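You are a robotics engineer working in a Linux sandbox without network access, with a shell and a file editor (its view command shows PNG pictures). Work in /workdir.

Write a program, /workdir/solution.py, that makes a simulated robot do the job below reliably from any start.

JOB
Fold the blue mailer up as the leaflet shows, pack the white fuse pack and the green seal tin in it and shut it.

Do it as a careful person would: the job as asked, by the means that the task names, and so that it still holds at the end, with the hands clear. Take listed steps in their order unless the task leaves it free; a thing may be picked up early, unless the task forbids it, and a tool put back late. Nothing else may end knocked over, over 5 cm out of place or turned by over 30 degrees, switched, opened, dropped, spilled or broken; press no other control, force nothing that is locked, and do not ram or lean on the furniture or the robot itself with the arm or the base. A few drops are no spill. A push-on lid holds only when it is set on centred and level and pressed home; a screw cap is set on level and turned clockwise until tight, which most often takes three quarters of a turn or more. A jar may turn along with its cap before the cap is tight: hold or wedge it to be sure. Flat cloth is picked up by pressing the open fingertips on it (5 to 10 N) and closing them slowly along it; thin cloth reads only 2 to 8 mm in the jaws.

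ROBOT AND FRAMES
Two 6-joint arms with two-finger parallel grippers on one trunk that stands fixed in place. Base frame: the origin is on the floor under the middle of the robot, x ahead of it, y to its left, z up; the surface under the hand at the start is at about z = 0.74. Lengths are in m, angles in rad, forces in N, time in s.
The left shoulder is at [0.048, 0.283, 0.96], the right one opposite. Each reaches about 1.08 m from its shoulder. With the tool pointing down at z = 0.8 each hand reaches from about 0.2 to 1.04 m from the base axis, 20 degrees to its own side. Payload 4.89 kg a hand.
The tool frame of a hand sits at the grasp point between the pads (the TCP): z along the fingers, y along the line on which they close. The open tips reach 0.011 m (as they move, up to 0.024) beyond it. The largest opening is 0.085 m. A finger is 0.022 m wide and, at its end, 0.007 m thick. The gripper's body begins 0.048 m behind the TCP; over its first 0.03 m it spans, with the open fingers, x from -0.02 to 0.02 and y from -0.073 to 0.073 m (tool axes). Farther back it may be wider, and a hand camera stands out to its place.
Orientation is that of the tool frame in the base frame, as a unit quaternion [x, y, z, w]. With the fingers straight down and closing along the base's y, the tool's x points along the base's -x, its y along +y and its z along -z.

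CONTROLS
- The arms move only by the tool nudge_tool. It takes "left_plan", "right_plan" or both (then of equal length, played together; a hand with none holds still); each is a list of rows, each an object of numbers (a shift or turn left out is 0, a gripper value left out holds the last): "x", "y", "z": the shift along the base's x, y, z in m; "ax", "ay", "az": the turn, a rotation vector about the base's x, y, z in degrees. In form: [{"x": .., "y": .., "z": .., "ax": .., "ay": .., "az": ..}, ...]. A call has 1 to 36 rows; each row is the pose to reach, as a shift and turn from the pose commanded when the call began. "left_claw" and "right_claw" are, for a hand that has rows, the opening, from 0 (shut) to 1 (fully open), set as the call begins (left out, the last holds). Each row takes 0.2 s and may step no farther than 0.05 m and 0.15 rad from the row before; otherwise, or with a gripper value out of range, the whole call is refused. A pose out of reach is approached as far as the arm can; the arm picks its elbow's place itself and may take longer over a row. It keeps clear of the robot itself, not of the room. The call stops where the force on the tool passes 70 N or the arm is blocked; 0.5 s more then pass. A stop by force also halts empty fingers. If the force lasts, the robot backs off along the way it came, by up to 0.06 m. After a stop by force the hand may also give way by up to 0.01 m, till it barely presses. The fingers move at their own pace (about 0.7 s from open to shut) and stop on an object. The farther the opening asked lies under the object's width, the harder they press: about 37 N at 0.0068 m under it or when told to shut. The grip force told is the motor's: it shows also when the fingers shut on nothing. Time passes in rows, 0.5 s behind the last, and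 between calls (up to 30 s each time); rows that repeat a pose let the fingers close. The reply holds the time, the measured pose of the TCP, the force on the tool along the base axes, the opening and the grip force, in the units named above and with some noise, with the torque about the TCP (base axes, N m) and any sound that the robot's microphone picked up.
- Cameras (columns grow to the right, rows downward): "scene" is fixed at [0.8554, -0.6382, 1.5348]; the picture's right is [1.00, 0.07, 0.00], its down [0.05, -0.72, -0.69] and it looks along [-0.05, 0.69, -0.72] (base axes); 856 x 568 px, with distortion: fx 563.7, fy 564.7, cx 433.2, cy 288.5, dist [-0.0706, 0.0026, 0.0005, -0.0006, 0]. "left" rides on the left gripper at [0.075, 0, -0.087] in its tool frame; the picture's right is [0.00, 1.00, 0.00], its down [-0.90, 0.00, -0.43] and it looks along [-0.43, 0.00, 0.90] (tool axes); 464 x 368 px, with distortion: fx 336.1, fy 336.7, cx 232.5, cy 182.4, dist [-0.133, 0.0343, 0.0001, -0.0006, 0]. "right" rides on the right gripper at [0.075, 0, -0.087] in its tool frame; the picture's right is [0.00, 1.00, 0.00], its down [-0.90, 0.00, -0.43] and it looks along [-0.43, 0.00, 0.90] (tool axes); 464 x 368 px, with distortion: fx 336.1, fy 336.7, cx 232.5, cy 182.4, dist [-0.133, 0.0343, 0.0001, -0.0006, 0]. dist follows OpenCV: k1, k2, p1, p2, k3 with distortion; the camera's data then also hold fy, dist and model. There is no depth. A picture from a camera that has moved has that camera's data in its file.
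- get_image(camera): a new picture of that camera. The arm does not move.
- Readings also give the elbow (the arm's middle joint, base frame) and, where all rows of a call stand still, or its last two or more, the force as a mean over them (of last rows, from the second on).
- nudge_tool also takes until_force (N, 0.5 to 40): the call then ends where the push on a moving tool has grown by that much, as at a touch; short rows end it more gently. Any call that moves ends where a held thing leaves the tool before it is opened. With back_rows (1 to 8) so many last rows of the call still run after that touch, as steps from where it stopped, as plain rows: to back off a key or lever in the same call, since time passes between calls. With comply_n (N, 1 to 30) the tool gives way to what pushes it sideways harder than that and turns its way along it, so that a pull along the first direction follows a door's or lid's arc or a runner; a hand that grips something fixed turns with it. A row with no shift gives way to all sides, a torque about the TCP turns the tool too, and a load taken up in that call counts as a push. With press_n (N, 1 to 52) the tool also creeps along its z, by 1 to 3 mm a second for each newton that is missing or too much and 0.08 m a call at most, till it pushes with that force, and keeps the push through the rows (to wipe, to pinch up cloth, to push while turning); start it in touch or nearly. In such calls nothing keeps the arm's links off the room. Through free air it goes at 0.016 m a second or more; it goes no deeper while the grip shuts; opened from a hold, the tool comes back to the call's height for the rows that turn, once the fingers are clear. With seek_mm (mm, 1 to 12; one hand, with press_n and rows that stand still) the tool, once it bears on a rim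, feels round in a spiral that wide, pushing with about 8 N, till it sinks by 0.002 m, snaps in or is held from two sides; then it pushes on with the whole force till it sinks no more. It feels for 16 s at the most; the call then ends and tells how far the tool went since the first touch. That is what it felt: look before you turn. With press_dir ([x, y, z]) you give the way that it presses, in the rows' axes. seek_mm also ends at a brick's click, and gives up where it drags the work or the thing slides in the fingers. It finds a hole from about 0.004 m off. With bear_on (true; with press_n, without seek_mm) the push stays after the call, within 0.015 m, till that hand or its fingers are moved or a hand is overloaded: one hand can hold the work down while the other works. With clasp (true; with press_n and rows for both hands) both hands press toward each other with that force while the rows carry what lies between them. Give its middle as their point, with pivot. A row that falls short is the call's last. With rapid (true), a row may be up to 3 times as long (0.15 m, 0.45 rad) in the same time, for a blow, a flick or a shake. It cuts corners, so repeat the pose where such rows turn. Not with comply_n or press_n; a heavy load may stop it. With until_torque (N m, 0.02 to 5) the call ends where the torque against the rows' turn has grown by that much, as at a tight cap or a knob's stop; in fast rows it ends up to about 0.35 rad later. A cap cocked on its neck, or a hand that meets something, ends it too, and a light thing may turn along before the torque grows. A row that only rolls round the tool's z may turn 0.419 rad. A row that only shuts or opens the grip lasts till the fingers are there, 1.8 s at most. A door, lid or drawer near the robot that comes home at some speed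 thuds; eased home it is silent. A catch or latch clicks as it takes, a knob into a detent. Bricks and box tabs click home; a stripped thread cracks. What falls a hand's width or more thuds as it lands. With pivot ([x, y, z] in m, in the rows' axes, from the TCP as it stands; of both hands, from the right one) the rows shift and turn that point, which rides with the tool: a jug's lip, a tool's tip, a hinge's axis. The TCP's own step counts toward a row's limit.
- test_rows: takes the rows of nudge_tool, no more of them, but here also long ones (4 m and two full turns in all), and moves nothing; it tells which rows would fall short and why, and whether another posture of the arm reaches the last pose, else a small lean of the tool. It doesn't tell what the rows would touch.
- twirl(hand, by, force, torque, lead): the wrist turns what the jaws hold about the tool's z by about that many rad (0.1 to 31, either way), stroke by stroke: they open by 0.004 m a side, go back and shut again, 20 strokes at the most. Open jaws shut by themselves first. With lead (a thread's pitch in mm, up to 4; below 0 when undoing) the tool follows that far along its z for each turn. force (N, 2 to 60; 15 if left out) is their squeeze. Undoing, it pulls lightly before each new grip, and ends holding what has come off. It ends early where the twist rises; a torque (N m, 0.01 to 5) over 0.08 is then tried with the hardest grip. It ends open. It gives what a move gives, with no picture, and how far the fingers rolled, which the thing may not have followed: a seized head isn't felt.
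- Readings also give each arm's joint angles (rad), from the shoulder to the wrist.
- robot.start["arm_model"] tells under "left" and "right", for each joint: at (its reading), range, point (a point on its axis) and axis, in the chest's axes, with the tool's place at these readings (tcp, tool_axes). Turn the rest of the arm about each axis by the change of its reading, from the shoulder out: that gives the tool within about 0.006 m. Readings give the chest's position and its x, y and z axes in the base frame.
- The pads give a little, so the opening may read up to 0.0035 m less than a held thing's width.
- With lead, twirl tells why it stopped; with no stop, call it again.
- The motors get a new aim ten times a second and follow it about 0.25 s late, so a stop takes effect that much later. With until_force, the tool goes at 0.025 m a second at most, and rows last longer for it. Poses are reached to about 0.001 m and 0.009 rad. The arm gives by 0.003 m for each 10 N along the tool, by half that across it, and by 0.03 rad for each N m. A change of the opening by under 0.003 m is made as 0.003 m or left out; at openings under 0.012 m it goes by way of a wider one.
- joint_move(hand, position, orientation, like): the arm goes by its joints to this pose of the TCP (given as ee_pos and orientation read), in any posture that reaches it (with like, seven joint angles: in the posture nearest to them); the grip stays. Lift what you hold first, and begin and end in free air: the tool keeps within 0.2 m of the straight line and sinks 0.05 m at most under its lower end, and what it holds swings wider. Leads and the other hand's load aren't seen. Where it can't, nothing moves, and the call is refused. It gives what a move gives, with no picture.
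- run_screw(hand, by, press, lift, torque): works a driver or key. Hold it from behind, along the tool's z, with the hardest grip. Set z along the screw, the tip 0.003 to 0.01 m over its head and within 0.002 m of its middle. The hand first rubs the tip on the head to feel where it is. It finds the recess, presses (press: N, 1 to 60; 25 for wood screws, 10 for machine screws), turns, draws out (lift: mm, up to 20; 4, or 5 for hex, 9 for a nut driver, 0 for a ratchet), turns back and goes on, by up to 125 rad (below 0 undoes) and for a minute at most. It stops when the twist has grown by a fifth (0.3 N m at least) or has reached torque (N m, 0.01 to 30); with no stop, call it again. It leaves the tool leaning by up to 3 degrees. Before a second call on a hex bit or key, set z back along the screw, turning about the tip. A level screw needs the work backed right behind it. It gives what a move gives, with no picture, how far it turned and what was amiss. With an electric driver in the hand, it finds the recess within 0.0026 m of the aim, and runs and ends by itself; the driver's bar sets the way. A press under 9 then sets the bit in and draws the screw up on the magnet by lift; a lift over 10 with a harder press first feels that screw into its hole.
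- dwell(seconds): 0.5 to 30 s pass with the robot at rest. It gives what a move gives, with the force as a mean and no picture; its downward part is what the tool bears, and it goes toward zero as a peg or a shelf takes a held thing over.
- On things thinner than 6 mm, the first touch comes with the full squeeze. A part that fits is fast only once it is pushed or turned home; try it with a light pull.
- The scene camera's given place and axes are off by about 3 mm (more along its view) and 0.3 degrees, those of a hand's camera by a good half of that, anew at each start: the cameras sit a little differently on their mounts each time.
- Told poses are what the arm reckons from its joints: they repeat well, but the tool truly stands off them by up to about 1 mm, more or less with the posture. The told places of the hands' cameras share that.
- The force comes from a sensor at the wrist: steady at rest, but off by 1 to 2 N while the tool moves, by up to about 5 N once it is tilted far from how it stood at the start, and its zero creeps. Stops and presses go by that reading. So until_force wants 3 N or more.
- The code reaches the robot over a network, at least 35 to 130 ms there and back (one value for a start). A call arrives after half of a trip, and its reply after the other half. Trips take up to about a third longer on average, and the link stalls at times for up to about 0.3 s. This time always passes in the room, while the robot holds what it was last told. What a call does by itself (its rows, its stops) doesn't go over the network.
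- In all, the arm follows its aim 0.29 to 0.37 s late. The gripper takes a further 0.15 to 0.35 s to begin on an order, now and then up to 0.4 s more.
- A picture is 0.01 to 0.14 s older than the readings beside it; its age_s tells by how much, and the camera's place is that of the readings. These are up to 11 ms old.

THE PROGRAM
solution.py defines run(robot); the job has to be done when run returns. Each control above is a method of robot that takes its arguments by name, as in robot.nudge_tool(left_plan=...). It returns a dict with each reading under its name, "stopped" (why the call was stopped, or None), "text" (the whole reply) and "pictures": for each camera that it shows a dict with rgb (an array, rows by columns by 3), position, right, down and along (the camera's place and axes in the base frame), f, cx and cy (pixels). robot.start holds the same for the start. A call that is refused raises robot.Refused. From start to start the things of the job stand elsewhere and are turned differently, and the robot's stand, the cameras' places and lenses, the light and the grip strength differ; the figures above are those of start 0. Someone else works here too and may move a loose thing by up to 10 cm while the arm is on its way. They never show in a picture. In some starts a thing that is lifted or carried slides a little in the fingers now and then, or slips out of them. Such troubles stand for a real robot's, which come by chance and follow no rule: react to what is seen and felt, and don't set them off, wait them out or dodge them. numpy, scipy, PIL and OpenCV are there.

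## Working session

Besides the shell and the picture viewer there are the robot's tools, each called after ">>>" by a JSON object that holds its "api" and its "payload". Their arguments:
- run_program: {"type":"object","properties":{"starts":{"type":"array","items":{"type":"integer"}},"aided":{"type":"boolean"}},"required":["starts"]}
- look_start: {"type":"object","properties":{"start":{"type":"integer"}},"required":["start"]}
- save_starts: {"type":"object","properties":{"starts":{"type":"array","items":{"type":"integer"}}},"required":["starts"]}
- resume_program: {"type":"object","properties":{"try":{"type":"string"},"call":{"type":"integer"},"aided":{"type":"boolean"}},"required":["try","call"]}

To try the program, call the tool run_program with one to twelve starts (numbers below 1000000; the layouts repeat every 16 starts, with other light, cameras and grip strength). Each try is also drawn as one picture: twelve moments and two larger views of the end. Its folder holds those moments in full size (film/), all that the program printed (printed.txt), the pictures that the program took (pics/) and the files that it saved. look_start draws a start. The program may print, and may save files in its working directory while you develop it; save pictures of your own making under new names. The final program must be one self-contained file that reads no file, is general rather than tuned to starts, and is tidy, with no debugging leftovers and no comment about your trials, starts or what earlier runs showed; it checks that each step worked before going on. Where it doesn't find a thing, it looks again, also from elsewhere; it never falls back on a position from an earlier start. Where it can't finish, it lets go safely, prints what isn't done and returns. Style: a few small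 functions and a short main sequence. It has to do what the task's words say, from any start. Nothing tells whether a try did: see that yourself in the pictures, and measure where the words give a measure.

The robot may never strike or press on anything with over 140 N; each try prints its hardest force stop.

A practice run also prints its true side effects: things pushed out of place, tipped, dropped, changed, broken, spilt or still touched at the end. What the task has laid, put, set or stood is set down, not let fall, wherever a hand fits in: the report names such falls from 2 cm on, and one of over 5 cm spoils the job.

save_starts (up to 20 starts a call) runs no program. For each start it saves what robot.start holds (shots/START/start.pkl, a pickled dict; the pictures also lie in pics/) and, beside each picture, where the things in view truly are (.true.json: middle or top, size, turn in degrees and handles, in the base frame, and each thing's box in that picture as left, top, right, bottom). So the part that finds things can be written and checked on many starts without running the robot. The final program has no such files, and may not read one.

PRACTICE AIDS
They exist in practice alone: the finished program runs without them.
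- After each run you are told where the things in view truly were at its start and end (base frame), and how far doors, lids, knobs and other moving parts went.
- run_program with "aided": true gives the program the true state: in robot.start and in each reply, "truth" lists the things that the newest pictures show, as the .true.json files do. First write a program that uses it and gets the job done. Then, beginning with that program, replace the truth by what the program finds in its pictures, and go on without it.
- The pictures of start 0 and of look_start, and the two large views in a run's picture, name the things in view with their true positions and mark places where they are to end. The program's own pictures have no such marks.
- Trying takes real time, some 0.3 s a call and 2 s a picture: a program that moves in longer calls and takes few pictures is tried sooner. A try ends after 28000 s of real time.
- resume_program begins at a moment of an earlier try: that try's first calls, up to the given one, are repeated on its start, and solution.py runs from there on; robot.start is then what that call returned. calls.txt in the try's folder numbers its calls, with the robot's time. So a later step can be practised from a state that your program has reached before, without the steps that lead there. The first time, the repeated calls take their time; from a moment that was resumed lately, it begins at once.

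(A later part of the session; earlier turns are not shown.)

>>> {"api": "resume_program", "payload": {"try": "039_start13", "call": 164, "aided": true}}

```text
start 13: the program ran to its end; ended at 387 s after 31 calls; force stops 0; side effects: kit box is still touched; picture: runs/040_start13/film.png
truly, at the start (base frame, m): blue mailer middle [0.75, -0.007, 0.741], turned -93.0 degrees; white fuse pack middle [0.749, 0.314, 0.749], turned 180.0 degrees; blue mailer inside top [0.754, -0.007, 0.743], turned -93.0 degrees; green seal tin middle [0.734, -0.315, 0.749], turned -176.0 degrees; blue mailer left inner wall middle [0.761, 0.192, 0.741], turned to 0.0 degrees (shut 90.0, open 0.0); blue mailer left wall top middle [0.759, 0.158, 0.741], turned to 0.0 degrees (shut 90.0, open 0.0); blue mailer left front ear middle [0.668, 0.119, 0.741], turned to -0.0 degrees (shut 90.0, open 0.0); blue mailer left outer wall middle [0.758, 0.123, 0.741], turned to -0.0 degrees (shut 90.0, open 0.0); blue mailer right front ear middle [0.655, -0.123, 0.741], turned to -0.0 degrees (shut 90.0, open 0.0); blue mailer right inner wall middle [0.74, -0.206, 0.741], turned to 0.0 degrees (shut 90.0, open 0.0); blue mailer left back ear middle [0.846, 0.109, 0.741], turned to 0.0 degrees (shut 90.0, open 0.0); blue mailer right wall top middle [0.741, -0.171, 0.741], turned to 0.0 degrees (shut 90.0, open 0.0); blue mailer right outer wall middle [0.743, -0.137, 0.741], turned to -0.0 degrees (shut 90.0, open 0.0); blue mailer front wall middle [0.66, -0.002, 0.741], turned to 0.0 degrees (shut 90.0, open 0.0); blue mailer left lid wing middle [0.936, 0.094, 0.741], turned to 0.0 degrees (shut 90.0, open 0.0); blue mailer right back ear middle [0.833, -0.133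, 0.741], turned to 0.0 degrees (shut 90.0, open 0.0)
truly, at the end (base frame, m): blue mailer middle [0.611, 0.0, 0.741], turned -88.0 degrees; white fuse pack middle [0.711, 0.4, 0.749], turned 180.0 degrees; blue mailer inside top [0.615, 0.0, 0.743], turned -88.0 degrees; green seal tin middle [0.831, -0.4, 0.749], turned -176.0 degrees; blue mailer left wall top middle [0.608, 0.095, 0.804], turned to 92.6 degrees (shut 90.0, open 0.0); blue mailer right back ear middle [0.647, -0.093, 0.772], turned to 92.4 degrees (shut 90.0, open 0.0); blue mailer right front ear middle [0.581, -0.095, 0.772], turned to 92.4 degrees (shut 90.0, open 0.0); blue mailer back wall middle [0.671, 0.001, 0.773], turned to 89.3 degrees (shut 90.0, open 0.0); blue mailer front wall middle [0.551, -0.002, 0.773], turned to 88.1 degrees (shut 90.0, open 0.0); blue mailer left lid wing middle [0.668, 0.112, 0.863], turned to 0.0 degrees (shut 90.0, open 0.0); blue mailer left inner wall middle [0.609, 0.091, 0.773], turned to 86.7 degrees (shut 90.0, open 0.0); blue mailer left outer wall middle [0.608, 0.098, 0.773], turned to 89.6 degrees (shut 90.0, open 0.0); blue mailer left front ear middle [0.575, 0.094, 0.773], turned to 89.5 degrees (shut 90.0, open 0.0); blue mailer right outer wall middle [0.615, -0.13, 0.742], turned to 0.1 degrees (shut 90.0, open 0.0); blue mailer left back ear middle [0.641, 0.096, 0.772], turned to 89.5 degrees (shut 90.0, open 0.0); blue mailer lid middle [0.671, 0.001, 0.862], turned to 0.4 degrees (shut 90.0, open 0.0)
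truly, parts that move: blue mailer left inner wall turns from 90 (shut) to 0 (open) degrees: 0 at the start, 0 to 109.8 on the way, 86.7 at the end; blue mailer left wall top turns from 90 (shut) to 0 (open) degrees: 0 at the start, 0 to 99.6 on the way, 92.6 at the end; blue mailer left front ear turns from 90 (shut) to 0 (open) degrees: -0 at the start, -29.2 to 155.7 on the way, 89.5 at the end; blue mailer left outer wall turns from 90 (shut) to 0 (open) degrees: -0 at the start, -0 to 90.4 on the way, 89.6 at the end; blue mailer right front ear turns from 90 (shut) to 0 (open) degrees: -0 at the start, -29.2 to 158.5 on the way, 92.4 at the end; blue mailer right inner wall turns from 90 (shut) to 0 (open) degrees: 0 at the start, 0 to 0 on the way, -0 at the end; blue mailer left back ear turns from 90 (shut) to 0 (open) degrees: 0 at the start, -38.7 to 156.1 on the way, 89.5 at the end; blue mailer right wall top turns from 90 (shut) to 0 (open) degrees: 0 at the start, 0 to 0.1 on the way, 0 at the end
60 15.0 0 {'inner wall': 95.4, 'outer wall': 89.6}
59 16.8 0 {'inner wall': 90.3, 'outer wall': 89.5}
58 17.7 0 {'inner wall': 90.1, 'outer wall': 89.6}
57 19.1 0 {'inner wall': 87.5, 'outer wall': 89.6}
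56 22.3 0 {'inner wall': 86.7, 'outer wall': 89.6}
```

```bash
cd /workdir && wc -l src/*.py && cat src/a_core.py src/b_eyes.py
```

```text
  242 src/a_core.py
   91 src/b_eyes.py
  134 src/c_mailer.py
   94 src/d_scene.py
  172 src/e_things.py
  224 src/f_fold.py
  110 src/g_lid.py
   76 src/h_main.py
 1143 total
"""Fold the blue mailer, pack the fuse pack and the seal tin in it and shut it.

Lengths are in mm and angles in degrees. In the mailer's frame x points to its right side wall, y to its lid
and z up from the table. The card springs back, so each crease is bent past its angle and held for a while.
"""
import re
from collections import namedtuple
from contextlib import contextmanager, suppress
from functools import partial

import cv2
import numpy as np
from scipy.spatial.transform import Rotation

TABLE_Z = 740.0
OPEN = 85.0
HANDS = ("left", "right")
SIDE = {"left": -1, "right": 1}
OTHER = {"left": "right", "right": "left"}
ARM_BASE = {"left": (60, 420), "right": (60, -420)}


class Trouble(Exception):
    """A motion did not work out; the step may be tried again."""


class Stuck(Exception):
    """The job cannot go on."""


# ---------------------------------------------------------------- poses

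def vec(*values):
    return np.array(values, float)


def unit(v):
    return np.asarray(v, float) / np.linalg.norm(v)


def sin(angle):
    return np.sin(np.radians(angle))


def cos(angle):
    return np.cos(np.radians(angle))


def bearing(v):
    return np.degrees(np.arctan2(v[1], v[0]))


def wrap(angle, period=360):
    return (angle + period / 2) % period - period / 2


def turn(angle, axis=(0, 0, 1)):
    return Rotation.from_rotvec(vec(*axis) * np.radians(angle))


def spun(xy, angle):
    return turn(angle).apply([*xy, 0])[:2]


def tool(z, camera):
    """Orientation with the fingers along z and the hand's camera on the side of `camera`."""
    z = unit(z)
    y = unit(np.cross(z, camera))
    return Rotation.from_matrix(np.c_[np.cross(y, z), y, z])


def from_front(lean, swing=0):
    return turn(swing) * tool([0, sin(lean), -cos(lean)], [0, -1, -1])


def from_side(hand, lean, swing=0):
    return turn(swing) * tool([-SIDE[hand] * sin(lean), 0, -cos(lean)], [0, -1, 0])


DOWN = from_front(0)


def fingers(rot, width):
    """From the TCP to the point between the fingertips, which depends on the opening."""
    return rot.apply([0, 0, np.sqrt(57.0 ** 2 - (width / 2 - 6.3) ** 2) - 32.5])


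def at(tip, rot, width=0.0):
    """The TCP pose that puts the point between the fingertips at `tip`."""
    return vec(*tip) - fingers(rot, width), rot


def pressing(x, y, rot, z=3.0):
    """The pose that puts the lowest edge of the leaning fingertips at that height, by default on the card."""
    return at([x, y, z - rot.apply([11, 0, 0])[2]], rot)


def moved(pose, x=0, y=0, z=0):
    return pose[0] + [x, y, z], pose[1]


def backed(pose, by):
    return pose[0] - pose[1].apply([0, 0, by]), pose[1]


def rest_pose(hand):
    """Clear of the mailer, with the camera on it."""
    return at([SIDE[hand] * 190, -105, 290], from_front(30, SIDE[hand] * 57))


# ---------------------------------------------------------------- the arms

class Arms:
    """Both hands, driven in a frame that lies on the table."""

    def __init__(self, robot):
        self.robot, self.reply = robot, robot.start
        self.aim = {hand: self.measured(hand) for hand in HANDS}
        self.clicks = 0
        self.set_frame(0, 0, 0)

    def set_frame(self, x, y, yaw):
        self.origin, self.axes = vec(x, y, TABLE_Z), turn(yaw)

    def measured(self, hand):
        return 1000 * vec(*self.reply[hand + "_ee_pos"]), Rotation.from_quat(self.reply[hand + "_orientation"])

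    def local(self, pose):
        return self.axes.inv().apply(pose[0] - self.origin), self.axes.inv() * pose[1]

    def pose(self, hand):
        return self.local(self.aim[hand])

    def tip(self, hand):
        position, rot = self.pose(hand)
        return position + fingers(rot, self.width(hand))

    def width(self, hand):
        return 1000 * self.reply[hand + "_grip_width"]

    def support(self, hand):
        """The upward force on the hand."""
        return self.reply[hand + "_contact_force"][2]

    def rows(self, paths, speed, spin):
        """Split paths of equal length into steps that the hands take together."""
        last, rows = self.aim, []
        for poses in zip(*paths.values()):
            goal = {h: (self.origin + self.axes.apply(p), self.axes * r) for h, (p, r) in zip(paths, poses)}
            ways = {h: (goal[h][0] - last[h][0], (goal[h][1] * last[h][1].inv()).as_rotvec()) for h in paths}
            seconds = max(max(np.linalg.norm(d) / speed, np.degrees(np.linalg.norm(w)) / spin) for d, w in ways.values())
            rows += [{h: (last[h][0] + k * d, Rotation.from_rotvec(k * w) * last[h][1]) for h, (d, w) in ways.items()}
                     for k in np.linspace(0, 1, int(5 * seconds) + 2)[1:]]
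            last = goal
        return rows

    def play(self, rows, widths, options):
        """One call of the robot. Returns how many rows are done and why it stopped, if it did."""
        args = {hand + "_claw": float(np.clip(width / OPEN, 0, 1)) for hand, width in widths.items()}
        for hand in rows[0]:
            position, rot = self.aim[hand]
            steps = [np.r_[(p - position) / 1000, (r * rot.inv()).as_rotvec(degrees=True)] for p, r in (row[hand] for row in rows)]
            args[hand + "_plan"] = [dict(zip(("x", "y", "z", "ax", "ay", "az"), step.tolist())) for step in steps]
        try:
            self.reply = self.robot.nudge_tool(**args, **options)
        except self.robot.Refused as refusal:
            raise Trouble(refusal)
        self.clicks += str(self.reply.get("heard")).count("click")
        stop = self.reply["stopped"] or next((key for key in self.reply if "out of reach" in key), None)
        note(stop=stop, reply=self.reply)
        if not stop:
            self.aim = self.aim | rows[-1]
            return len(rows), None
        self.aim = {hand: self.measured(hand) for hand in HANDS}
        row = re.search(r"row (\d+)", stop)
        return int(row.group(1)) - 1 if row else 0, stop

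    def move(self, paths, speed=200, spin=40, widths=None, resumes=4, **options):
        """Follow a list of poses with each hand (mm/s, deg/s). Returns whether `until_force` ended it.

        The robot also stops when card that it took for held leaves the fingers; the move then goes on.
        """
        count = max(map(len, paths.values()))
        rows = self.rows({hand: path + path[-1:] * (count - len(path)) for hand, path in paths.items()}, speed, spin)
        standing = self.aim
        while rows:
            done, stop = self.play(rows[:36], widths or {}, options)
            rows = rows[done:]
            if stop and "as much as was asked" in stop:
                return True
            if stop and ("left the tool" not in stop or resumes == 0):
                raise Trouble(stop)
            if stop:
                rows, resumes = [standing | row for row in rows], resumes - 1
                rows[:1] = self.rows({hand: [self.local(rows[0][hand])] for hand in HANDS}, speed, spin)
        return False

    def go(self, hand, *poses, width=None, **how):
        return self.move({hand: list(poses)}, widths=None if width is None else {hand: width}, **how)

    def shift(self, hand, x=0, y=0, z=0, **how):
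        return self.go(hand, moved(self.pose(hand), x, y, z), **how)

    def grip(self, hand, width):
        self.go(hand, *[self.pose(hand)] * 4, width=width)

    def rest(self):
        self.move({hand: [rest_pose(hand)] for hand in HANDS}, widths=dict.fromkeys(HANDS, 0))

    def wait(self, seconds):
        self.reply = self.robot.dwell(seconds=seconds)

    def press(self, poses, force):
        """Bring the fingers down to poses that touch something, and bear on it with that force."""
        self.move({hand: [moved(pose, z=6)] for hand, pose in poses.items()}, speed=100)
        free = {hand: self.support(hand) for hand in poses}
        self.move({hand: [moved(pose, z=-force / 4)] for hand, pose in poses.items()}, speed=20)
        for _ in range(4):
            missing = {hand: force - self.support(hand) + free[hand] for hand in poses}
            if max(map(abs, missing.values())) < 4:
                return
            self.move({hand: [moved(self.pose(hand), z=-np.clip(m / 3, -4, 4))] for hand, m in missing.items()}, speed=20)
        raise Trouble("the fingers found nothing to bear on")

    @contextmanager
    def trying(self):
        """Run motions; after trouble, free the hands so that the caller can look and try again."""
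        try:
            yield
        except Trouble as trouble:
            print("Backing off:", trouble)
            self.let_go()

    def let_go(self):
        """Draw the hands out of whatever they touch and lift them, the one that holds the mailer down last."""
        for hand in sorted(HANDS, key=self.support):
            with suppress(Trouble):
                if self.tip(hand)[2] < 260:
                    self.grip(hand, self.width(hand) + 10)
                    self.go(hand, backed(self.pose(hand), 70), speed=60)
            with suppress(Trouble):
                self.shift(hand, z=max(0, 270 - self.tip(hand)[2]), speed=100)
# ---------------------------------------------------------------- pictures

SHADE = 0.35


class View:
    """A hand's picture, without distortion and with the table made white. Points are in the base frame, z from the table.

    `mount` is how far the camera is off its told place: a shift and a turn in its own axes.
    """

    def __init__(self, picture, opening, mount):
        self.matrix = np.array([[picture["f"], 0, picture["cx"]], [0, picture["fy"], picture["cy"]], [0, 0, 1]])
        self.axes = np.array([picture["right"], picture["down"], picture["along"]])
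        self.position = 1000 * vec(*picture["position"]) - [0, 0, TABLE_Z]
        self.mount = mount
        rgb = cv2.undistort(np.float32(picture["rgb"]), self.matrix, vec(*picture["dist"]))
        pale = rgb.min(2)
        self.rgb = rgb / np.median(rgb[pale >= np.percentile(pale, 90)], 0)
        rows, columns = np.indices(pale.shape)
        down = (rows - picture["cy"]) / picture["fy"]
        beside = abs(columns - picture["cx"]) / picture["f"] - opening / 250
        self.past_fingers = (down < 0.07) | (beside < -0.1) | ((down < 0.28) & (beside > 0.16 + opening / 1200))
        self.tones = self.mailer_tones()

    def mailer_tones(self):
        """Two layers: whether a pixel is the mailer's blue, and whether it is as dark as an upright panel."""
        red, green, blue = np.moveaxis(self.rgb, 2, 0)
        card = np.clip((blue - red) / (blue + red + 0.1) / 0.15 - 0.5, 0, 1) * (green - red > 0.3 * (blue - red))
        card = cv2.morphologyEx(np.float32(card), cv2.MORPH_CLOSE, np.ones((3, 3)))
        return np.dstack([card, card * np.clip((0.75 - blue) / 0.2, 0, 1) * SHADE])

    def eye(self):
        return self.position + self.mount[:3] @ self.axes

    def project(self, points):
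        seen = (points - self.eye()) @ (self.matrix @ cv2.Rodrigues(np.radians(self.mount[3:]))[0] @ self.axes).T
        return seen[..., :2] / np.maximum(seen[..., 2:], 1)

    def sample(self, image, points, outside=0.0):
        return cv2.remap(np.float32(image), np.float32(self.project(points)), None, cv2.INTER_LINEAR, borderValue=outside)


def grid(xs, ys, height):
    return np.stack(np.broadcast_arrays(xs[:, None], ys[None, :], float(height)), -1)


def table_edge(view):
    """The x at which the floor gives way to the brighter table under this camera, or None."""
    xs, ys = np.arange(490, 740), view.position[1] + np.arange(-60, 140, 4) * np.sign(view.position[1])
    brightness = np.median(view.sample(view.rgb.min(2), grid(xs, ys, 0)), 1)
    rise = (brightness[6:] - brightness[:-6]) * (brightness[:-6] > 0)
    near = abs(np.arange(len(rise)) - rise.argmax()) < 6
    return np.average(xs[3:-3][near], weights=rise[near]) if rise.max() > 0.08 else None


def patch(view, mask, height, least, most):
    """The points (x, y) of the largest convex patch of `mask` at that height whose area is in range, or None."""
    xs, ys = np.arange(450, 1150), np.arange(-700, 700)
    plan = cv2.morphologyEx(np.uint8(view.sample(mask, grid(xs, ys, height)) > 0.5), cv2.MORPH_CLOSE, np.ones((7, 7)))
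    hulls = [cv2.convexHull(c) for c in cv2.findContours(plan, cv2.RETR_EXTERNAL, cv2.CHAIN_APPROX_SIMPLE)[0]]
    hulls = [hull for hull in hulls if least < cv2.contourArea(hull) < most]
    if not hulls:
        return None
    return np.argwhere(cv2.fillConvexPoly(0 * plan, max(hulls, key=cv2.contourArea), 1)) + vec(xs[0], ys[0])


def spot_tin(view, floor):
    """The tin's x and y, from its green, and a heading."""
    red, green, blue = np.moveaxis(cv2.blur(view.rgb, (3, 3)), 2, 0)
    points = patch(view, green - np.maximum(red, blue) > 0.05, floor + 15, 800, 5000)
    return None if points is None else vec(*points.mean(0), 0)


def spot_pack(view, floor):
    """The pack's x, y and heading, from the red band across one end and the print beside it."""
    red, green, blue = np.moveaxis(view.rgb, 2, 0)
    band = patch(view, red - np.maximum(green, blue) > 0.3 * red + 0.04, floor + 19, 200, 1000)
    if band is None:
        return None
    along, across = np.linalg.eigh(np.cov(band.T))[1].T
    paper = cv2.morphologyEx(view.rgb.min(2), cv2.MORPH_CLOSE, np.ones((9, 9)))
    ink = (paper - green).clip(0) * (paper > 0.45)

    def print_toward(way):
        label = grid(np.arange(14, 88), np.arange(-17, 18), floor + 19)
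        label[..., :2] = band.mean(0) + label[..., :2] @ [way, across]
        return view.sample(ink, label).mean()

    along = max(along, -along, key=print_toward)
    return vec(*band.mean(0) + 44 * along, bearing(along))
```

```bash
cd /workdir && cat src/c_mailer.py src/d_scene.py
```

```text
# ---------------------------------------------------------------- finding the mailer

def rectangle(x0, x1, y0, y1):
    return [(x0, y0), (x1, y0), (x1, y1), (x0, y1)]


def mailer_panels():
    """The flat blank: for each panel its parent, a point on their crease, the crease's axis and its outline."""
    tuck = [(-82, 236.7), (82, 236.7), (82, 274), (76, 286), (64, 292), (-64, 292), (-76, 286), (-82, 274)]
    ear = [(95, 62.7), (146, 63.5), (149, 67), (149, 103), (124, 117.5), (95, 119)]
    wing = [(87, 125), (100, 128), (110, 135), (128, 155), (140.5, 173), (140.5, 210), (87, 229)]
    panels = {"base": (None, (0, 0), (1, 0), rectangle(-98.3, 98.3, -59, 59)),
              "front wall": ("base", (0, -59), (-1, 0), rectangle(-95, 95, -121.5, -59)),
              "back wall": ("base", (0, 59), (1, 0), rectangle(-95, 95, 59, 122)),
              "lid": ("back wall", (0, 122), (1, 0), rectangle(-87, 87, 122, 236.7)),
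              "tuck flap": ("lid", (0, 236.7), (1, 0), tuck)}
    for side, g in SIDE.items():
        for name, parent, outline in (("front ear", "front wall", np.multiply(ear, (1, -1))),
                                      ("back ear", "back wall", ear),
                                      ("outer wall", "base", rectangle(98.3, 161.3, -59.5, 59.5)),
                                      ("wall top", side + " outer wall", rectangle(161.3, 168.2, -55.5, 55.5)),
                                      ("inner wall", side + " wall top", rectangle(168.2, 228.5, -54, 54)),
                                      ("lid wing", "lid", wing)):
            panels[f"{side} {name}"] = parent, (g * outline[0][0], 0), (0, -g), np.multiply(outline, (g, 1))
    return {name: (parent, vec(*point, 0), vec(*axis, 0), np.pad(np.float64(outline), ((0, 0), (0, 1))))
            for name, (parent, point, axis, outline) in panels.items()}


def cut_edges(name):
    """The sides of that panel that are no crease, as pairs of corner numbers."""
    outline = PANELS[name][3]
    creases = [(point, axis) for other, (parent, point, axis, _) in PANELS.items() if name in (other, parent)]
    sides = [(k - 1, k) for k in range(len(outline))]
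    return [side for side in sides if all(abs(np.cross(outline[side, :] - point, axis)).max() > 1 for point, axis in creases)]


PANELS = mailer_panels()
CUT_EDGES = {name: cut_edges(name) for name in PANELS}
POSE = ["x", "y", "yaw"]


def faces(state):
    """Corners, normal and cut edges of every panel, lowest first. `state` holds the pose and each panel's angle."""
    frames = {None: (turn(state["yaw"]).as_matrix(), vec(state["x"], state["y"], 1.5))}
    placed = []
    for name, (parent, point, axis, outline) in PANELS.items():
        above, origin = frames[parent]
        axes = above @ cv2.Rodrigues(axis * np.radians(state[name]))[0]
        frames[name] = axes, origin + (above - axes) @ point
        placed.append((frames[name][1] + outline @ axes.T, axes[:, 2], CUT_EDGES[name]))
    return sorted(placed, key=lambda face: face[0][:, 2].mean())


def drawn_tones(view, placed):
    picture = np.zeros((*view.rgb.shape[:2], 2), np.uint8)
    for corners, normal, edges in placed:
        normal = normal * np.sign((view.eye() - corners[0]) @ normal)
        near, far = np.int32(16 * np.clip(view.project(corners + [[1.5 * normal], [-1.5 * normal]]), -2000, 2000))
        cv2.fillPoly(picture, [np.array([near[i], near[k], far[k], far[i]]) for i, k in edges], (0, 0), cv2.LINE_AA, 4)
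        cv2.fillPoly(picture, [near], (250, 250 * SHADE * np.clip(1.3 - 1.5 * normal[2], 0, 1)), cv2.LINE_AA, 4)
    return np.float32(picture) / 250


def misfit(views, state, blur):
    """The blurred difference between the mailer as drawn from `state` and as seen."""
    placed = faces(state)
    layers = ((drawn_tones(view, placed) - view.tones) * view.past_fingers[..., None] for view in views)
    layers = (cv2.resize(layer, None, fx=1 / blur, fy=1 / blur, interpolation=cv2.INTER_AREA) for layer in layers)
    return np.concatenate([cv2.GaussianBlur(layer, (0, 0), 1.0).ravel() for layer in layers])


def agreement(views, state):
    """The share of the drawn mailer that is blue in the pictures, in the view that agrees least."""
    drawn = [drawn_tones(view, faces(state))[..., 0] * view.past_fingers for view in views]
    shares = [(layer * view.tones[..., 0]).sum() / layer.sum() for view, layer in zip(views, drawn) if layer.sum() > 3000]
    return min(shares, default=0)


def descent(residual, count, prior=0.0, damping=0.3):
    """One Gauss-Newton step on `residual`, a function of so many changes; `prior` is the slope of a further cost."""
    slopes = np.array([(residual(step) - residual(-step)) / 2 for step in np.eye(count)])
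    return np.clip(-np.linalg.solve(slopes @ slopes.T + damping * np.eye(count), slopes @ residual(np.zeros(count)) + prior), -5, 5)


def changed(state, names, steps):
    return state | {name: state[name] + step * {"x": 0.5, "y": 0.5, "yaw": 0.25}.get(name, 1) for name, step in zip(names, steps)}


def refined(views, state, names, blurs):
    """The state with the named values fitted to the views, from coarse to fine."""
    for blur in blurs:
        step = descent(lambda steps: misfit(views, changed(state, names, blur * steps), blur), len(names))
        state = changed(state, names, blur * step)
    return state


def places(views, state, sweep):
    """For each turn of up to `sweep`, the state moved to where on the table its panels cover most blue."""
    spots = grid(np.arange(560, 1000, 15), np.arange(-300, 301, 15), 0).reshape(-1, 3)
    blue = [np.where(view.past_fingers, view.tones[..., 0], 0.9) for view in views]
    for yaw in state["yaw"] + np.arange(-sweep, sweep + 1, 10):
        points = np.concatenate([0.8 * corners + 0.2 * corners.mean(0) for corners, *_ in faces(state | dict(x=0, y=0, yaw=yaw))])
        cover = sum(view.sample(layer, spots[:, None] + points, 0.7).mean(1) for view, layer in zip(views, blue))
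        yield state | dict(zip(POSE, (*spots[cover.argmax(), :2], yaw)))


def fitted(views, state, expected):
    """The state that explains the views best, after a step that was to give the `expected` angles."""
    def cost(guess):
        return np.square(misfit(views, guess, 4)).sum() + sum(abs(guess[name] - expected[name]) for name in expected) / 10

    shapes = [state | {name: state[name] + k * (angle - state[name]) for name, angle in expected.items()}
              for k in ((0, 0.5, 1) if expected else (0,))]
    sweep = 180 if state["back wall"] < 45 else 40
    guesses = shapes + sorted((guess for shape in shapes for guess in places(views, shape, sweep)), key=cost)[:3]
    state = min((refined(views, guess, POSE, (8, 8, 8)) for guess in guesses), key=cost)
    for name in 2 * list(expected):
        state = min([state] + [state | {name: angle} for angle in range(0, 121, 15)], key=cost)
    return refined(views, state, [*POSE, *expected], (8, 4, 4, 2, 2, 2))


def calibrated(views, state, mounts):
    """Adjust both cameras' mounts so that all the views agree on the flat blank, and return its state."""
    spread = vec(1.7, 1.7, 2.5, 0.17, 0.17, 0.17)

    def residual(steps):
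        mounts[:] = before + steps[3:].reshape(2, 6) * spread
        return misfit(views, changed(state, POSE, 2 * steps), blur)

    for blur in (4, 2, 2, 2):
        before, stiffness = mounts.copy(), np.r_[0.001, 0.001, 0.001, [2.0] * 12]
        step = descent(residual, 15, stiffness * np.r_[0, 0, 0, (before / spread).ravel()], stiffness)
        mounts[:], state = before + step[3:].reshape(2, 6) * spread, changed(state, POSE, 2 * step)
    return state
# ---------------------------------------------------------------- what is where

Thing = namedtuple("Thing", "name width spot parking place")
PACK = Thing("fuse pack", 45, spot_pack, parking=130, place=(-28, 1.5))
TIN = Thing("seal tin", 54, spot_tin, parking=250, place=(24, -2))
SURVEYS = (330, 260, 400)


class Scene:
    """The table's edge, the mailer and the two things as the hands' cameras last showed them."""

    def __init__(self, arms):
        self.arms = arms
        self.mounts = np.zeros((2, 6))
        self.edge = None
        self.mailer = dict.fromkeys(PANELS, 0) | dict(x=735, y=0, yaw=-90)
        self.things = {}

    def view(self, hand):
        picture = self.arms.robot.get_image(camera=hand)["pictures"][hand]
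        return View(picture, self.arms.width(hand), self.mounts[HANDS.index(hand)])

    def spot(self, thing, view, floor=0):
        place = thing.spot(view, floor)
        if place is not None:
            self.things[thing] = place
        return place is not None

    def survey(self, aside):
        """Look over the whole table from so far to either side, first along its edge and then farther in."""
        views = []
        self.arms.set_frame(0, 0, 0)
        for x, lean in ((665, -15), (795, 0)):
            poses = {hand: [at([x, -SIDE[hand] * aside, 350], from_front(lean, -90))] for hand in HANDS}
            self.arms.move(poses, widths=dict.fromkeys(HANDS, OPEN))
            views += map(self.view, HANDS)
        for view in views:
            self.spot(PACK, view)
            self.spot(TIN, view)
        return views

    def overlook(self, x, y):
        """Both hands' views from either side of that spot."""
        self.arms.set_frame(np.clip(x, 600, 800), np.clip(y, -60, 60), -90)
        self.arms.rest()
        return [self.view(hand) for hand in HANDS]

    def first_look(self):
        for aside in SURVEYS:
            views = self.survey(aside) + self.overlook(735, 0)
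            edges = [edge for edge in map(table_edge, views[:2]) if edge is not None]
            self.mounts[:] = 0
            self.mailer = calibrated(views, fitted(views, self.mailer, {}), self.mounts)
            note(scene=self, state=self.mailer, agreement=agreement(views, self.mailer), edges=edges)
            if edges and np.ptp(edges) < 8 and len(self.things) == 2 and agreement(views, self.mailer) > 0.9:
                self.edge = np.mean(edges)
                return
        raise Stuck("the table's edge, the flat mailer and the two things were not all seen")

    def locate(self, expected=(), near=None):
        """Measure the mailer anew and make its frame that of the arms."""
        near = self.from_mailer(0, 0) if near is None else near
        for aside in (None, *SURVEYS):
            views = self.survey(aside) + self.overlook(735, 0) if aside else self.overlook(*near)
            state = fitted(views, self.mailer, dict(expected))
            note(scene=self, state=state, agreement=agreement(views, state), expected=expected)
            if agreement(views, state) > 0.65:
                self.mailer = state
                return self.use_mailer_frame()
        raise Stuck("the mailer is not to be seen")

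    def find(self, thing, hand, floor=0):
        """Look for the thing from where that hand is, and else all over the table. Returns whether the hand saw it."""
        if self.spot(thing, self.view(hand), floor):
            note(scene=self, thing=thing)
            return True
        del self.things[thing]
        self.arms.let_go()
        for aside in SURVEYS:
            self.survey(aside)
            if thing in self.things:
                return False
        raise Stuck(f"the {thing.name} is not to be seen")

    def use_mailer_frame(self):
        self.arms.set_frame(*(self.mailer[name] for name in POSE))

    def from_mailer(self, x, y):
        return vec(self.mailer["x"], self.mailer["y"]) + spun((x, y), self.mailer["yaw"])

    def in_mailer(self, thing):
        """The thing's x, y and heading in the mailer's frame."""
        place, yaw = self.things[thing], self.mailer["yaw"]
        return *spun(place[:2] - self.from_mailer(0, 0), -yaw), place[2] - yaw
```

```bash
cd /workdir && cat src/e_things.py src/f_fold.py
```

```text
# ---------------------------------------------------------------- moving the things

GRIP_HEIGHT = 4.5
LOW, OVER_WALL = GRIP_HEIGHT + 11, GRIP_HEIGHT + 81
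BOX_FLOOR = 3.0
HOLDING = from_front(10)


def holds(arms, hand, thing):
    return abs(arms.width(hand) - thing.width) < 5 and arms.reply[hand + "_finger_force"] > 10


def carry(arms, hand, thing, *poses, speed=120, **options):
    touched = arms.go(hand, *poses, speed=speed, resumes=0, **options)
    if not holds(arms, hand, thing):
        raise Trouble(f"the {thing.name} is not in the jaws")
    return touched


def close_on(arms, hand, thing, pose):
    """Lower the open jaws round the thing, grip it and lift it just clear."""
    if arms.go(hand, pose, speed=25, until_force=10):
        raise Trouble(f"the fingers came down on something at the {thing.name}")
    arms.grip(hand, 0)
    carry(arms, hand, thing, moved(pose, z=LOW - GRIP_HEIGHT), speed=50)


def lower(arms, hand, thing, floor):
    """Take the thing straight down until it stands on the floor or on whatever comes first."""
    pose, height = moved(arms.pose(hand), z=floor + GRIP_HEIGHT - arms.tip(hand)[2]), np.inf
    while carry(arms, hand, thing, pose, speed=25, until_force=3) and arms.tip(hand)[2] < height - 3:
        height = arms.tip(hand)[2]
    note(text=f"lowered to {arms.tip(hand)}")


def release(arms, hand, thing, room, height):
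    arms.grip(hand, thing.width + room)
    arms.shift(hand, z=24, speed=60)
    arms.shift(hand, z=height - arms.tip(hand)[2])


@contextmanager
def handling(scene, thing):
    """Run motions with the thing; after trouble, set it down if it is still held and look where it is."""
    arms = scene.arms
    try:
        yield
    except Trouble as trouble:
        print("Backing off:", trouble)
        hand = min(HANDS, key=lambda h: arms.tip(h)[2])
        with suppress(Trouble):
            if holds(arms, hand, thing):
                lower(arms, hand, thing, 0)
        release(arms, hand, thing, 8, 250)
        arms.go(hand, at(arms.tip(hand), turn(-90) * arms.axes.inv() * DOWN), width=0)
        scene.find(thing, hand)


def take(scene, thing):
    """Pick the thing up from the table, once a look shows it right under the open hand. Returns that hand."""
    arms, height = scene.arms, 110
    for _ in range(8):
        x, y, heading = scene.things[thing]
        hand = "left" if y > 0 else "right"
        outward = bearing(vec(x, y) - ARM_BASE[hand])
        rot = turn(wrap(heading - outward, 180) + outward - 90) * HOLDING
        arms.set_frame(0, 0, 0)
        arms.go(hand, at([x, y, height], rot, thing.width), width=thing.width + 30)
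        off = np.linalg.norm(scene.things[thing][:2] - (x, y)) if scene.find(thing, hand) else np.inf
        if height == 50 and off < 3 and abs(wrap(scene.things[thing][2] - heading, 180)) < 5:
            close_on(arms, hand, thing, at([*scene.things[thing][:2], GRIP_HEIGHT], rot, thing.width))
            return hand
        height = 50 if off < 30 else 110
    raise Trouble(f"the {thing.name} is not where the hand expects it")


def park(scene, thing):
    """Move the thing aside, if it lies where the blank will sweep or the hands will work."""
    arms = scene.arms
    for _ in range(5):
        side = np.sign(scene.things[thing][1])
        aside = max(400, side * scene.from_mailer(*BLANK_MIDDLE)[1] + 330)
        if side * scene.things[thing][1] > aside - 30:
            return
        with handling(scene, thing):
            hand = take(scene, thing)
            arms.set_frame(scene.edge + thing.parking, side * aside, -90)
            carry(arms, hand, thing, at([0, 0, LOW], HOLDING, thing.width))
            lower(arms, hand, thing, 0)
            release(arms, hand, thing, 26, 110)
            scene.find(thing, hand)
    raise Stuck(f"the {thing.name} is still in the way")


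def is_inside(scene, thing):
    x, y, _ = scene.in_mailer(thing)
    return abs(x) < 80 and abs(y) < 45


def lies_well(scene, thing):
    """Whether the thing leaves room for the tuck flap, the wings and the other thing."""
    x, y, heading = scene.in_mailer(thing)
    if thing is TIN:
        return abs(x) < 54 and -22 < y < 33
    return -60 < x < -15 and y - 22.5 * abs(cos(heading)) > -3 and y < 11 and abs(cos(heading)) < 0.15


def bring(scene, thing):
    """Fetch the thing from the table, low as far as the mailer and then over its side wall. Returns the hand."""
    arms, hand = scene.arms, take(scene, thing)
    scene.use_mailer_frame()
    (x, y, _), g = arms.tip(hand), np.sign(arms.tip(hand)[0])
    way = [(g * 255, min(y, 60), LOW), (g * 185, -12, LOW), (g * 160, -12, OVER_WALL), (thing.place[0], -12, OVER_WALL)]
    way = [at(point, HOLDING, thing.width) for point in way]
    carry(arms, hand, thing, moved(arms.pose(hand), x=g * max(0, 255 - g * x)), *way[:2])
    carry(arms, hand, thing, *way[2:], at([*thing.place, OVER_WALL - 8], HOLDING, thing.width))
    lower(arms, hand, thing, BOX_FLOOR)
    if arms.tip(hand)[2] > 30:
        carry(arms, hand, thing, *way[::-1])
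        raise Trouble(f"the {thing.name} came down on something")
    return hand


def reseat(scene, thing):
    """Grip the thing where it lies in the mailer and shift it to its place. Returns the hand."""
    arms, hand = scene.arms, "left" if thing is PACK else "right"
    x, y, heading = scene.in_mailer(thing)
    rot = turn(wrap(heading - 90, 180) if thing is PACK else 0) * HOLDING
    scene.use_mailer_frame()
    arms.rest()
    arms.go(hand, at([x, -10, 130], rot, thing.width), at([x, y, 80], rot, thing.width), width=thing.width + 12)
    close_on(arms, hand, thing, at([x, y, BOX_FLOOR + GRIP_HEIGHT], rot, thing.width))
    carry(arms, hand, thing, at([*thing.place, BOX_FLOOR + LOW], HOLDING, thing.width), speed=30)
    lower(arms, hand, thing, BOX_FLOOR)
    return hand


def look_inside(scene, hand, thing):
    scene.arms.go(hand, at([0, 10, 255], DOWN), width=0)
    scene.find(thing, hand, BOX_FLOOR)
    note(text=f"{thing.name} in mailer at {vec(*scene.in_mailer(thing))}")


def stow(scene, thing):
    """Put the thing in the mailer."""
    for _ in range(5):
        with handling(scene, thing):
            hand = (reseat if is_inside(scene, thing) else bring)(scene, thing)
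            release(scene.arms, hand, thing, 6, 250)
            look_inside(scene, hand, thing)
        scene.locate()
        if lies_well(scene, thing):
            return
    if not is_inside(scene, thing):
        raise Stuck(f"the {thing.name} is not in the mailer")


def slide_pack(scene):
    """Push the pack toward the left wall, where the jaws could not have put it, to make room for the tin."""
    arms = scene.arms
    for _ in range(2):
        x, y, _ = scene.in_mailer(PACK)
        if x < -44:
            return
        with arms.trying():
            scene.use_mailer_frame()
            arms.go("left", at([x + 46, -10, 130], HOLDING), at([x + 46, y, 34], HOLDING), width=0)
            arms.go("left", at([x + 46, y, 9], HOLDING), speed=60)
            arms.go("left", at([-16, y, 9], HOLDING), speed=30)
            arms.go("left", at([-6, y, 12], HOLDING), at([-6, -5, 250], HOLDING))
            look_inside(scene, "left", PACK)
        arms.rest()
# ---------------------------------------------------------------- placing the blank

EDGE_Y = -28.0
BLANK_MIDDLE = (0, 55)


def drag(arms, centre, span, shift, angle):
    """Press on the card either side of `centre` and move the two fingers as one."""
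    def poses(k, z):
        result = {}
        for hand in HANDS:
            xy = centre + k * shift + spun([0, -SIDE[hand] * span], (k - 0.5) * angle)
            result[hand] = pressing(*xy, from_front(12, bearing(xy - ARM_BASE[hand]) - 90), z)
        return result

    arms.set_frame(0, 0, 0)
    arms.move({hand: [poses(0, 130)[hand], poses(0, 30)[hand]] for hand in HANDS}, widths=dict.fromkeys(HANDS, 0))
    arms.press(poses(0, 3), 16)
    depth = {hand: arms.pose(hand)[0][2] - poses(0, 0)[hand][0][2] for hand in HANDS}
    stages = np.linspace(0, 1, int(abs(angle) / 10) + 2)
    arms.move({hand: [poses(k, depth[hand])[hand] for k in stages] for hand in HANDS}, speed=50)
    arms.move({hand: [poses(1, 8)[hand]] for hand in HANDS}, speed=40)
    arms.move({hand: [poses(1, 130)[hand]] for hand in HANDS})


def drag_points(state):
    """The point between the two dragging fingers, in the mailer's frame, and how far they are from it."""
    if state["back wall"] < 30:
        return BLANK_MIDDLE, 100
    left, right = (35 if state[side + " outer wall"] > 30 else 170 for side in HANDS)
    return ((right - left) / 2, 0), (right + left) / 2


def place_mailer(scene, slack):
    """Drag the mailer until its front wall faces the robot and overhangs the table, so that a finger gets under it."""
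    middle, span = drag_points(scene.mailer)
    for _ in range(12):
        angle = wrap(-90 - scene.mailer["yaw"])
        off = max(abs(scene.from_mailer(x, EDGE_Y)[0] - scene.edge) for x in (-210, 210))
        if abs(angle) < 10 and off < slack and abs(scene.mailer["y"]) < 4 * slack:
            return scene.use_mailer_frame()
        centre, goal = scene.from_mailer(*middle), vec(scene.edge - EDGE_Y, 0) + spun(middle, -90)
        if abs(angle) > 12 and middle == BLANK_MIDDLE:
            goal = vec(scene.edge + 170, 0)
            angle *= np.linalg.norm(goal - centre) < 30
        with scene.arms.trying():
            # The card lags behind the fingers, so they go farther than it has to.
            drag(scene.arms, centre, span, (goal - centre) / 0.92, np.clip(angle / 0.65, -100, 100))
        scene.locate(near=goal - spun(middle, -90))
    raise Stuck("the mailer did not come to lie along the table's edge")


# ---------------------------------------------------------------- folding the box

def on_wall(end, angle, x, up, out):
    """A point `up` the front (end=-1) or back (end=1) wall and `out` from it."""
    return vec(x, end * (59 + up * cos(angle) + out * sin(angle)), 1.5 + up * sin(angle) - out * cos(angle))


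@contextmanager
def base_held(arms, hand, x=35, y=5, swing=45):
    """That hand's fingers hold the base down meanwhile."""
    x, rot = SIDE[hand] * x, from_front(13, SIDE[hand] * swing)
    way_in = [pressing(x, -8, rot, 110), pressing(x, -8, rot, 30)]
    arms.go(hand, *way_in, width=0)
    arms.press({hand: pressing(x, y, rot)}, 22)
    yield
    arms.go(OTHER[hand], rest_pose(OTHER[hand]))
    arms.shift(hand, z=14, speed=30)
    arms.go(hand, *way_in[::-1])


def fold_back_wall(scene):
    """The left finger tips the blank over the table's edge so that the right one gets under the lid and leads it up."""
    def seesaw(tilt):
        return pressing(30, EDGE_Y - 63 * cos(tilt), from_front(58), 3 - 68 * sin(tilt))

    def scoop(angle, away=0):
        x, up, out, lean, back = (np.interp(angle, (40, 70, 90, 120, 140, 157), values) for values in (
            (118, 116, 105, 80, 75, 72), (130, 130, 122, 92, 62, 48), (12, 12, 11, 9, 7, 6),
            (68, 64, 55, 42, 32, 25), (0, 25, 35, 30, 22, 18)))
        rot = tool([-sin(lean), -cos(lean) * sin(back), -cos(lean) * cos(back)], [0, -sin(angle), cos(angle)])
        return at(on_wall(1, angle, x + away, up, out), rot)

    place_mailer(scene, 6 if scene.mailer["back wall"] < 45 else 10)
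    arms, start, low = scene.arms, max(20, int(scene.mailer["back wall"]) - 25), scoop(0)[1]
    hold = pressing(30, 2, from_front(65))
    if start == 20:
        arms.move({"left": [moved(seesaw(0), z=60), moved(seesaw(0), z=6)],
                   "right": [at([200, 190, 90], low), at([175, 190, 17], low)]})
        arms.go("left", *map(seesaw, (0, 4, 8, 12)), speed=20)
        arms.go("right", at([118, 190, 17], low), at([118, 190, 22], low), speed=50)
        arms.go("left", seesaw(6), seesaw(-10), moved(hold, z=30), speed=50)
    else:
        arms.move({"left": [moved(hold, y=-50, z=80), moved(hold, z=30)],
                   "right": [moved(scoop(start, 110), z=40), scoop(start, 80)]})
    arms.press({"left": hold}, 30)
    arms.go("right", *map(scoop, range(start, 101, 10)), speed=70)
    note(text="raised")
    arms.go("right", *map(scoop, range(105, 136, 5)), speed=50)
    arms.go("right", *map(scoop, range(140, 159, 6)), speed=25)
    note(text="over")
    arms.wait(12)
    arms.go("right", *map(scoop, range(150, 69, -10)), scoop(70, 80), speed=100)
    arms.shift("left", z=15, speed=30)
    arms.move({"left": [moved(hold, y=-50, z=90)], "right": [moved(scoop(70, 110), z=40)]})


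def fold_front_wall(scene):
    """A finger comes up under the overhanging front wall and leads it round."""
    arms, flat, steep = scene.arms, from_front(55, 15), from_front(40, 15)

    def push(angle):
        return at(on_wall(-1, angle, 38, 50, 5), flat)

    place_mailer(scene, 10)
    with base_held(arms, "left", 28, 28, swing=0):
        arms.go("right", at([38, -139, 50], steep), at([38, -139, -24], steep), at([38, -108, -26], flat), speed=100)
        arms.go("right", *map(push, range(0, 141, 10)), speed=40)
        arms.go("right", *map(push, (146, 152, 157)), speed=20)
        note(text="over")
        arms.wait(12)
        arms.go("right", *map(push, range(150, 59, -10)), at([38, -110, 100], steep), speed=80)


def sweep_flap(arms, hand, push, last, away):
    """Bring a finger behind an ear or a wing and lead it round; `push` gives the finger's pose for an angle."""
    g, start = SIDE[hand], push(-45)
    arms.go(hand, moved(start, g * 65, *away), moved(start, x=g * 45, z=10), start, speed=150)
    arms.go(hand, *map(push, range(-30, 91, 15)), speed=50)
    arms.go(hand, *map(push, [*range(100, last - 5, 10), last]), speed=40)
    note(text="over")
    arms.wait(5)
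    arms.go(hand, *map(push, range(150, 59, -30)), speed=100)


def round_flap(angle):
    """Where the finger is from a flap's crease: out to the side and behind the panel that carries the flap."""
    return 44 * cos(angle) + 5 * sin(angle), 12 * cos(angle) - 44 * sin(angle)


def fold_ears(scene, hand):
    arms, g = scene.arms, SIDE[hand]

    def push(angle):
        out, behind = round_flap(angle)
        rot = from_side(hand, 52, g * end * np.interp(angle, (0, 150), (10, -25)))
        return at(on_wall(end, 86, g * (95 + out), 18, behind), rot)

    place_mailer(scene, 12)
    with base_held(arms, OTHER[hand]):
        arms.go(hand, at([g * 200, 0, 80], from_side(hand, 52)))
        for end in (1, -1):
            sweep_flap(arms, hand, push, 160, (-end * 30, 45))
            arms.go(hand, at([g * 190, 0, 60], from_side(hand, 52)), speed=100)


def right_walls(scene):
    """Folding the ears leaves the front and back walls leaning out: push them upright again."""
    def go(*points, **how):
        scene.arms.go("left", *(at([-60, y, z], DOWN) for y, z in points), **how)

    with base_held(scene.arms, "right"):
        go((20, 270), (180, 270), (180, 205))
        go((66, 212), speed=60)
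        go((120, 212), (120, 270), (-20, 270), (-110, 90), (-110, 40))
        go((-71, 42), speed=40)
        go((-105, 42), (-105, 100))


def fold_side_wall(scene, hand, clicks):
    """Raise the outer wall, roll the inner wall over the ears and press until its tabs have clicked into their slots."""
    arms, g = scene.arms, SIDE[hand]

    def lift(angle):
        y, up = np.interp(angle, (15, 50), (-52, -10)), np.interp(angle, (30, 70), (112, 90))
        rot = from_side(hand, 62, -g * np.interp(angle, (10, 50), (35, 0)))
        return at([g * (98.3 + up * cos(angle) + 12 * sin(angle)), y, 1.5 + up * sin(angle) - 12 * cos(angle)], rot)

    def roll(angle):
        """Pose and opening with which the inner finger leads the inner wall round and the outer one stays outside."""
        lean, along = np.interp(angle, (0, 90, 160), (62, 30, 0)), np.interp(angle, (90, 135, 158), (52, 48, 56))
        x = np.interp(angle, (0, 90, 180), (98.3, 95, 91.4)) - along * sin(angle) + 1.5 * cos(angle)
        z = np.interp(angle, (0, 90, 180), (70, 68, 64.5)) + along * cos(angle) + 1.5 * sin(angle)
        width = 66 if angle <= 90 else (100 - x) / cos(lean)
        return at(vec(g * x, -10, z) - width / 2 * vec(-g * cos(lean), 0, sin(lean)), from_side(hand, lean), width), width

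    place_mailer(scene, 10)
    with base_held(arms, OTHER[hand]):
        arms.go(hand, at([g * 250, -95, 40], lift(0)[1]), at([g * 240, -75, -8], lift(0)[1]), lift(-5), speed=120)
        arms.go(hand, *map(lift, range(0, 81, 10)), speed=60)
        arms.go(hand, moved(roll(0)[0], x=g * 25, z=-8), speed=60)
        arms.go(hand, roll(0)[0], width=66, speed=40)
        arms.go(hand, *(roll(angle)[0] for angle in range(15, 91, 15)), speed=50, spin=25)
        for pose, width in map(roll, (115, 135, 147, 158)):
            arms.go(hand, pose, width=width, speed=40, spin=25)
        for width in (22, 14, 0):
            arms.go(hand, at([g * (100 - max(width, 10) / 2), -10, 12], DOWN, width), width=width, speed=10)
        arms.shift(hand, z=-4, speed=10)
        arms.grip(hand, 25)
        arms.shift(hand, z=75)
        arms.grip(hand, 0)
        for y, z in ((-10, 60), (-30, 58), (0, 57)):
            arms.go(hand, at([g * 92, y, 72], DOWN), speed=60)
            arms.go(hand, at([g * 92, y, z], DOWN), speed=15)
            note(text="pressed")
            arms.shift(hand, z=30)
            if arms.clicks >= clicks:
                break


def push_in(scene):
    """Push the box back from the table's edge with two fingers on its front wall."""
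    arms, rot = scene.arms, from_front(20)
    for _ in range(3):
        missing = max(scene.edge + 92, 705) - scene.mailer["x"]
        if missing < 25:
            return
        with arms.trying():
            arms.go("right", at([0, -100, 90], rot, 70), at([0, -85, 18], rot, 70), width=70)
            arms.go("right", at([0, missing - 71, 18], rot, 70), speed=40)
            arms.go("right", at([0, missing - 91, 18], rot, 70), at([0, missing - 111, 90], rot, 70))
        scene.locate(near=scene.from_mailer(0, missing))
    raise Stuck("the box still overhangs the table")
```

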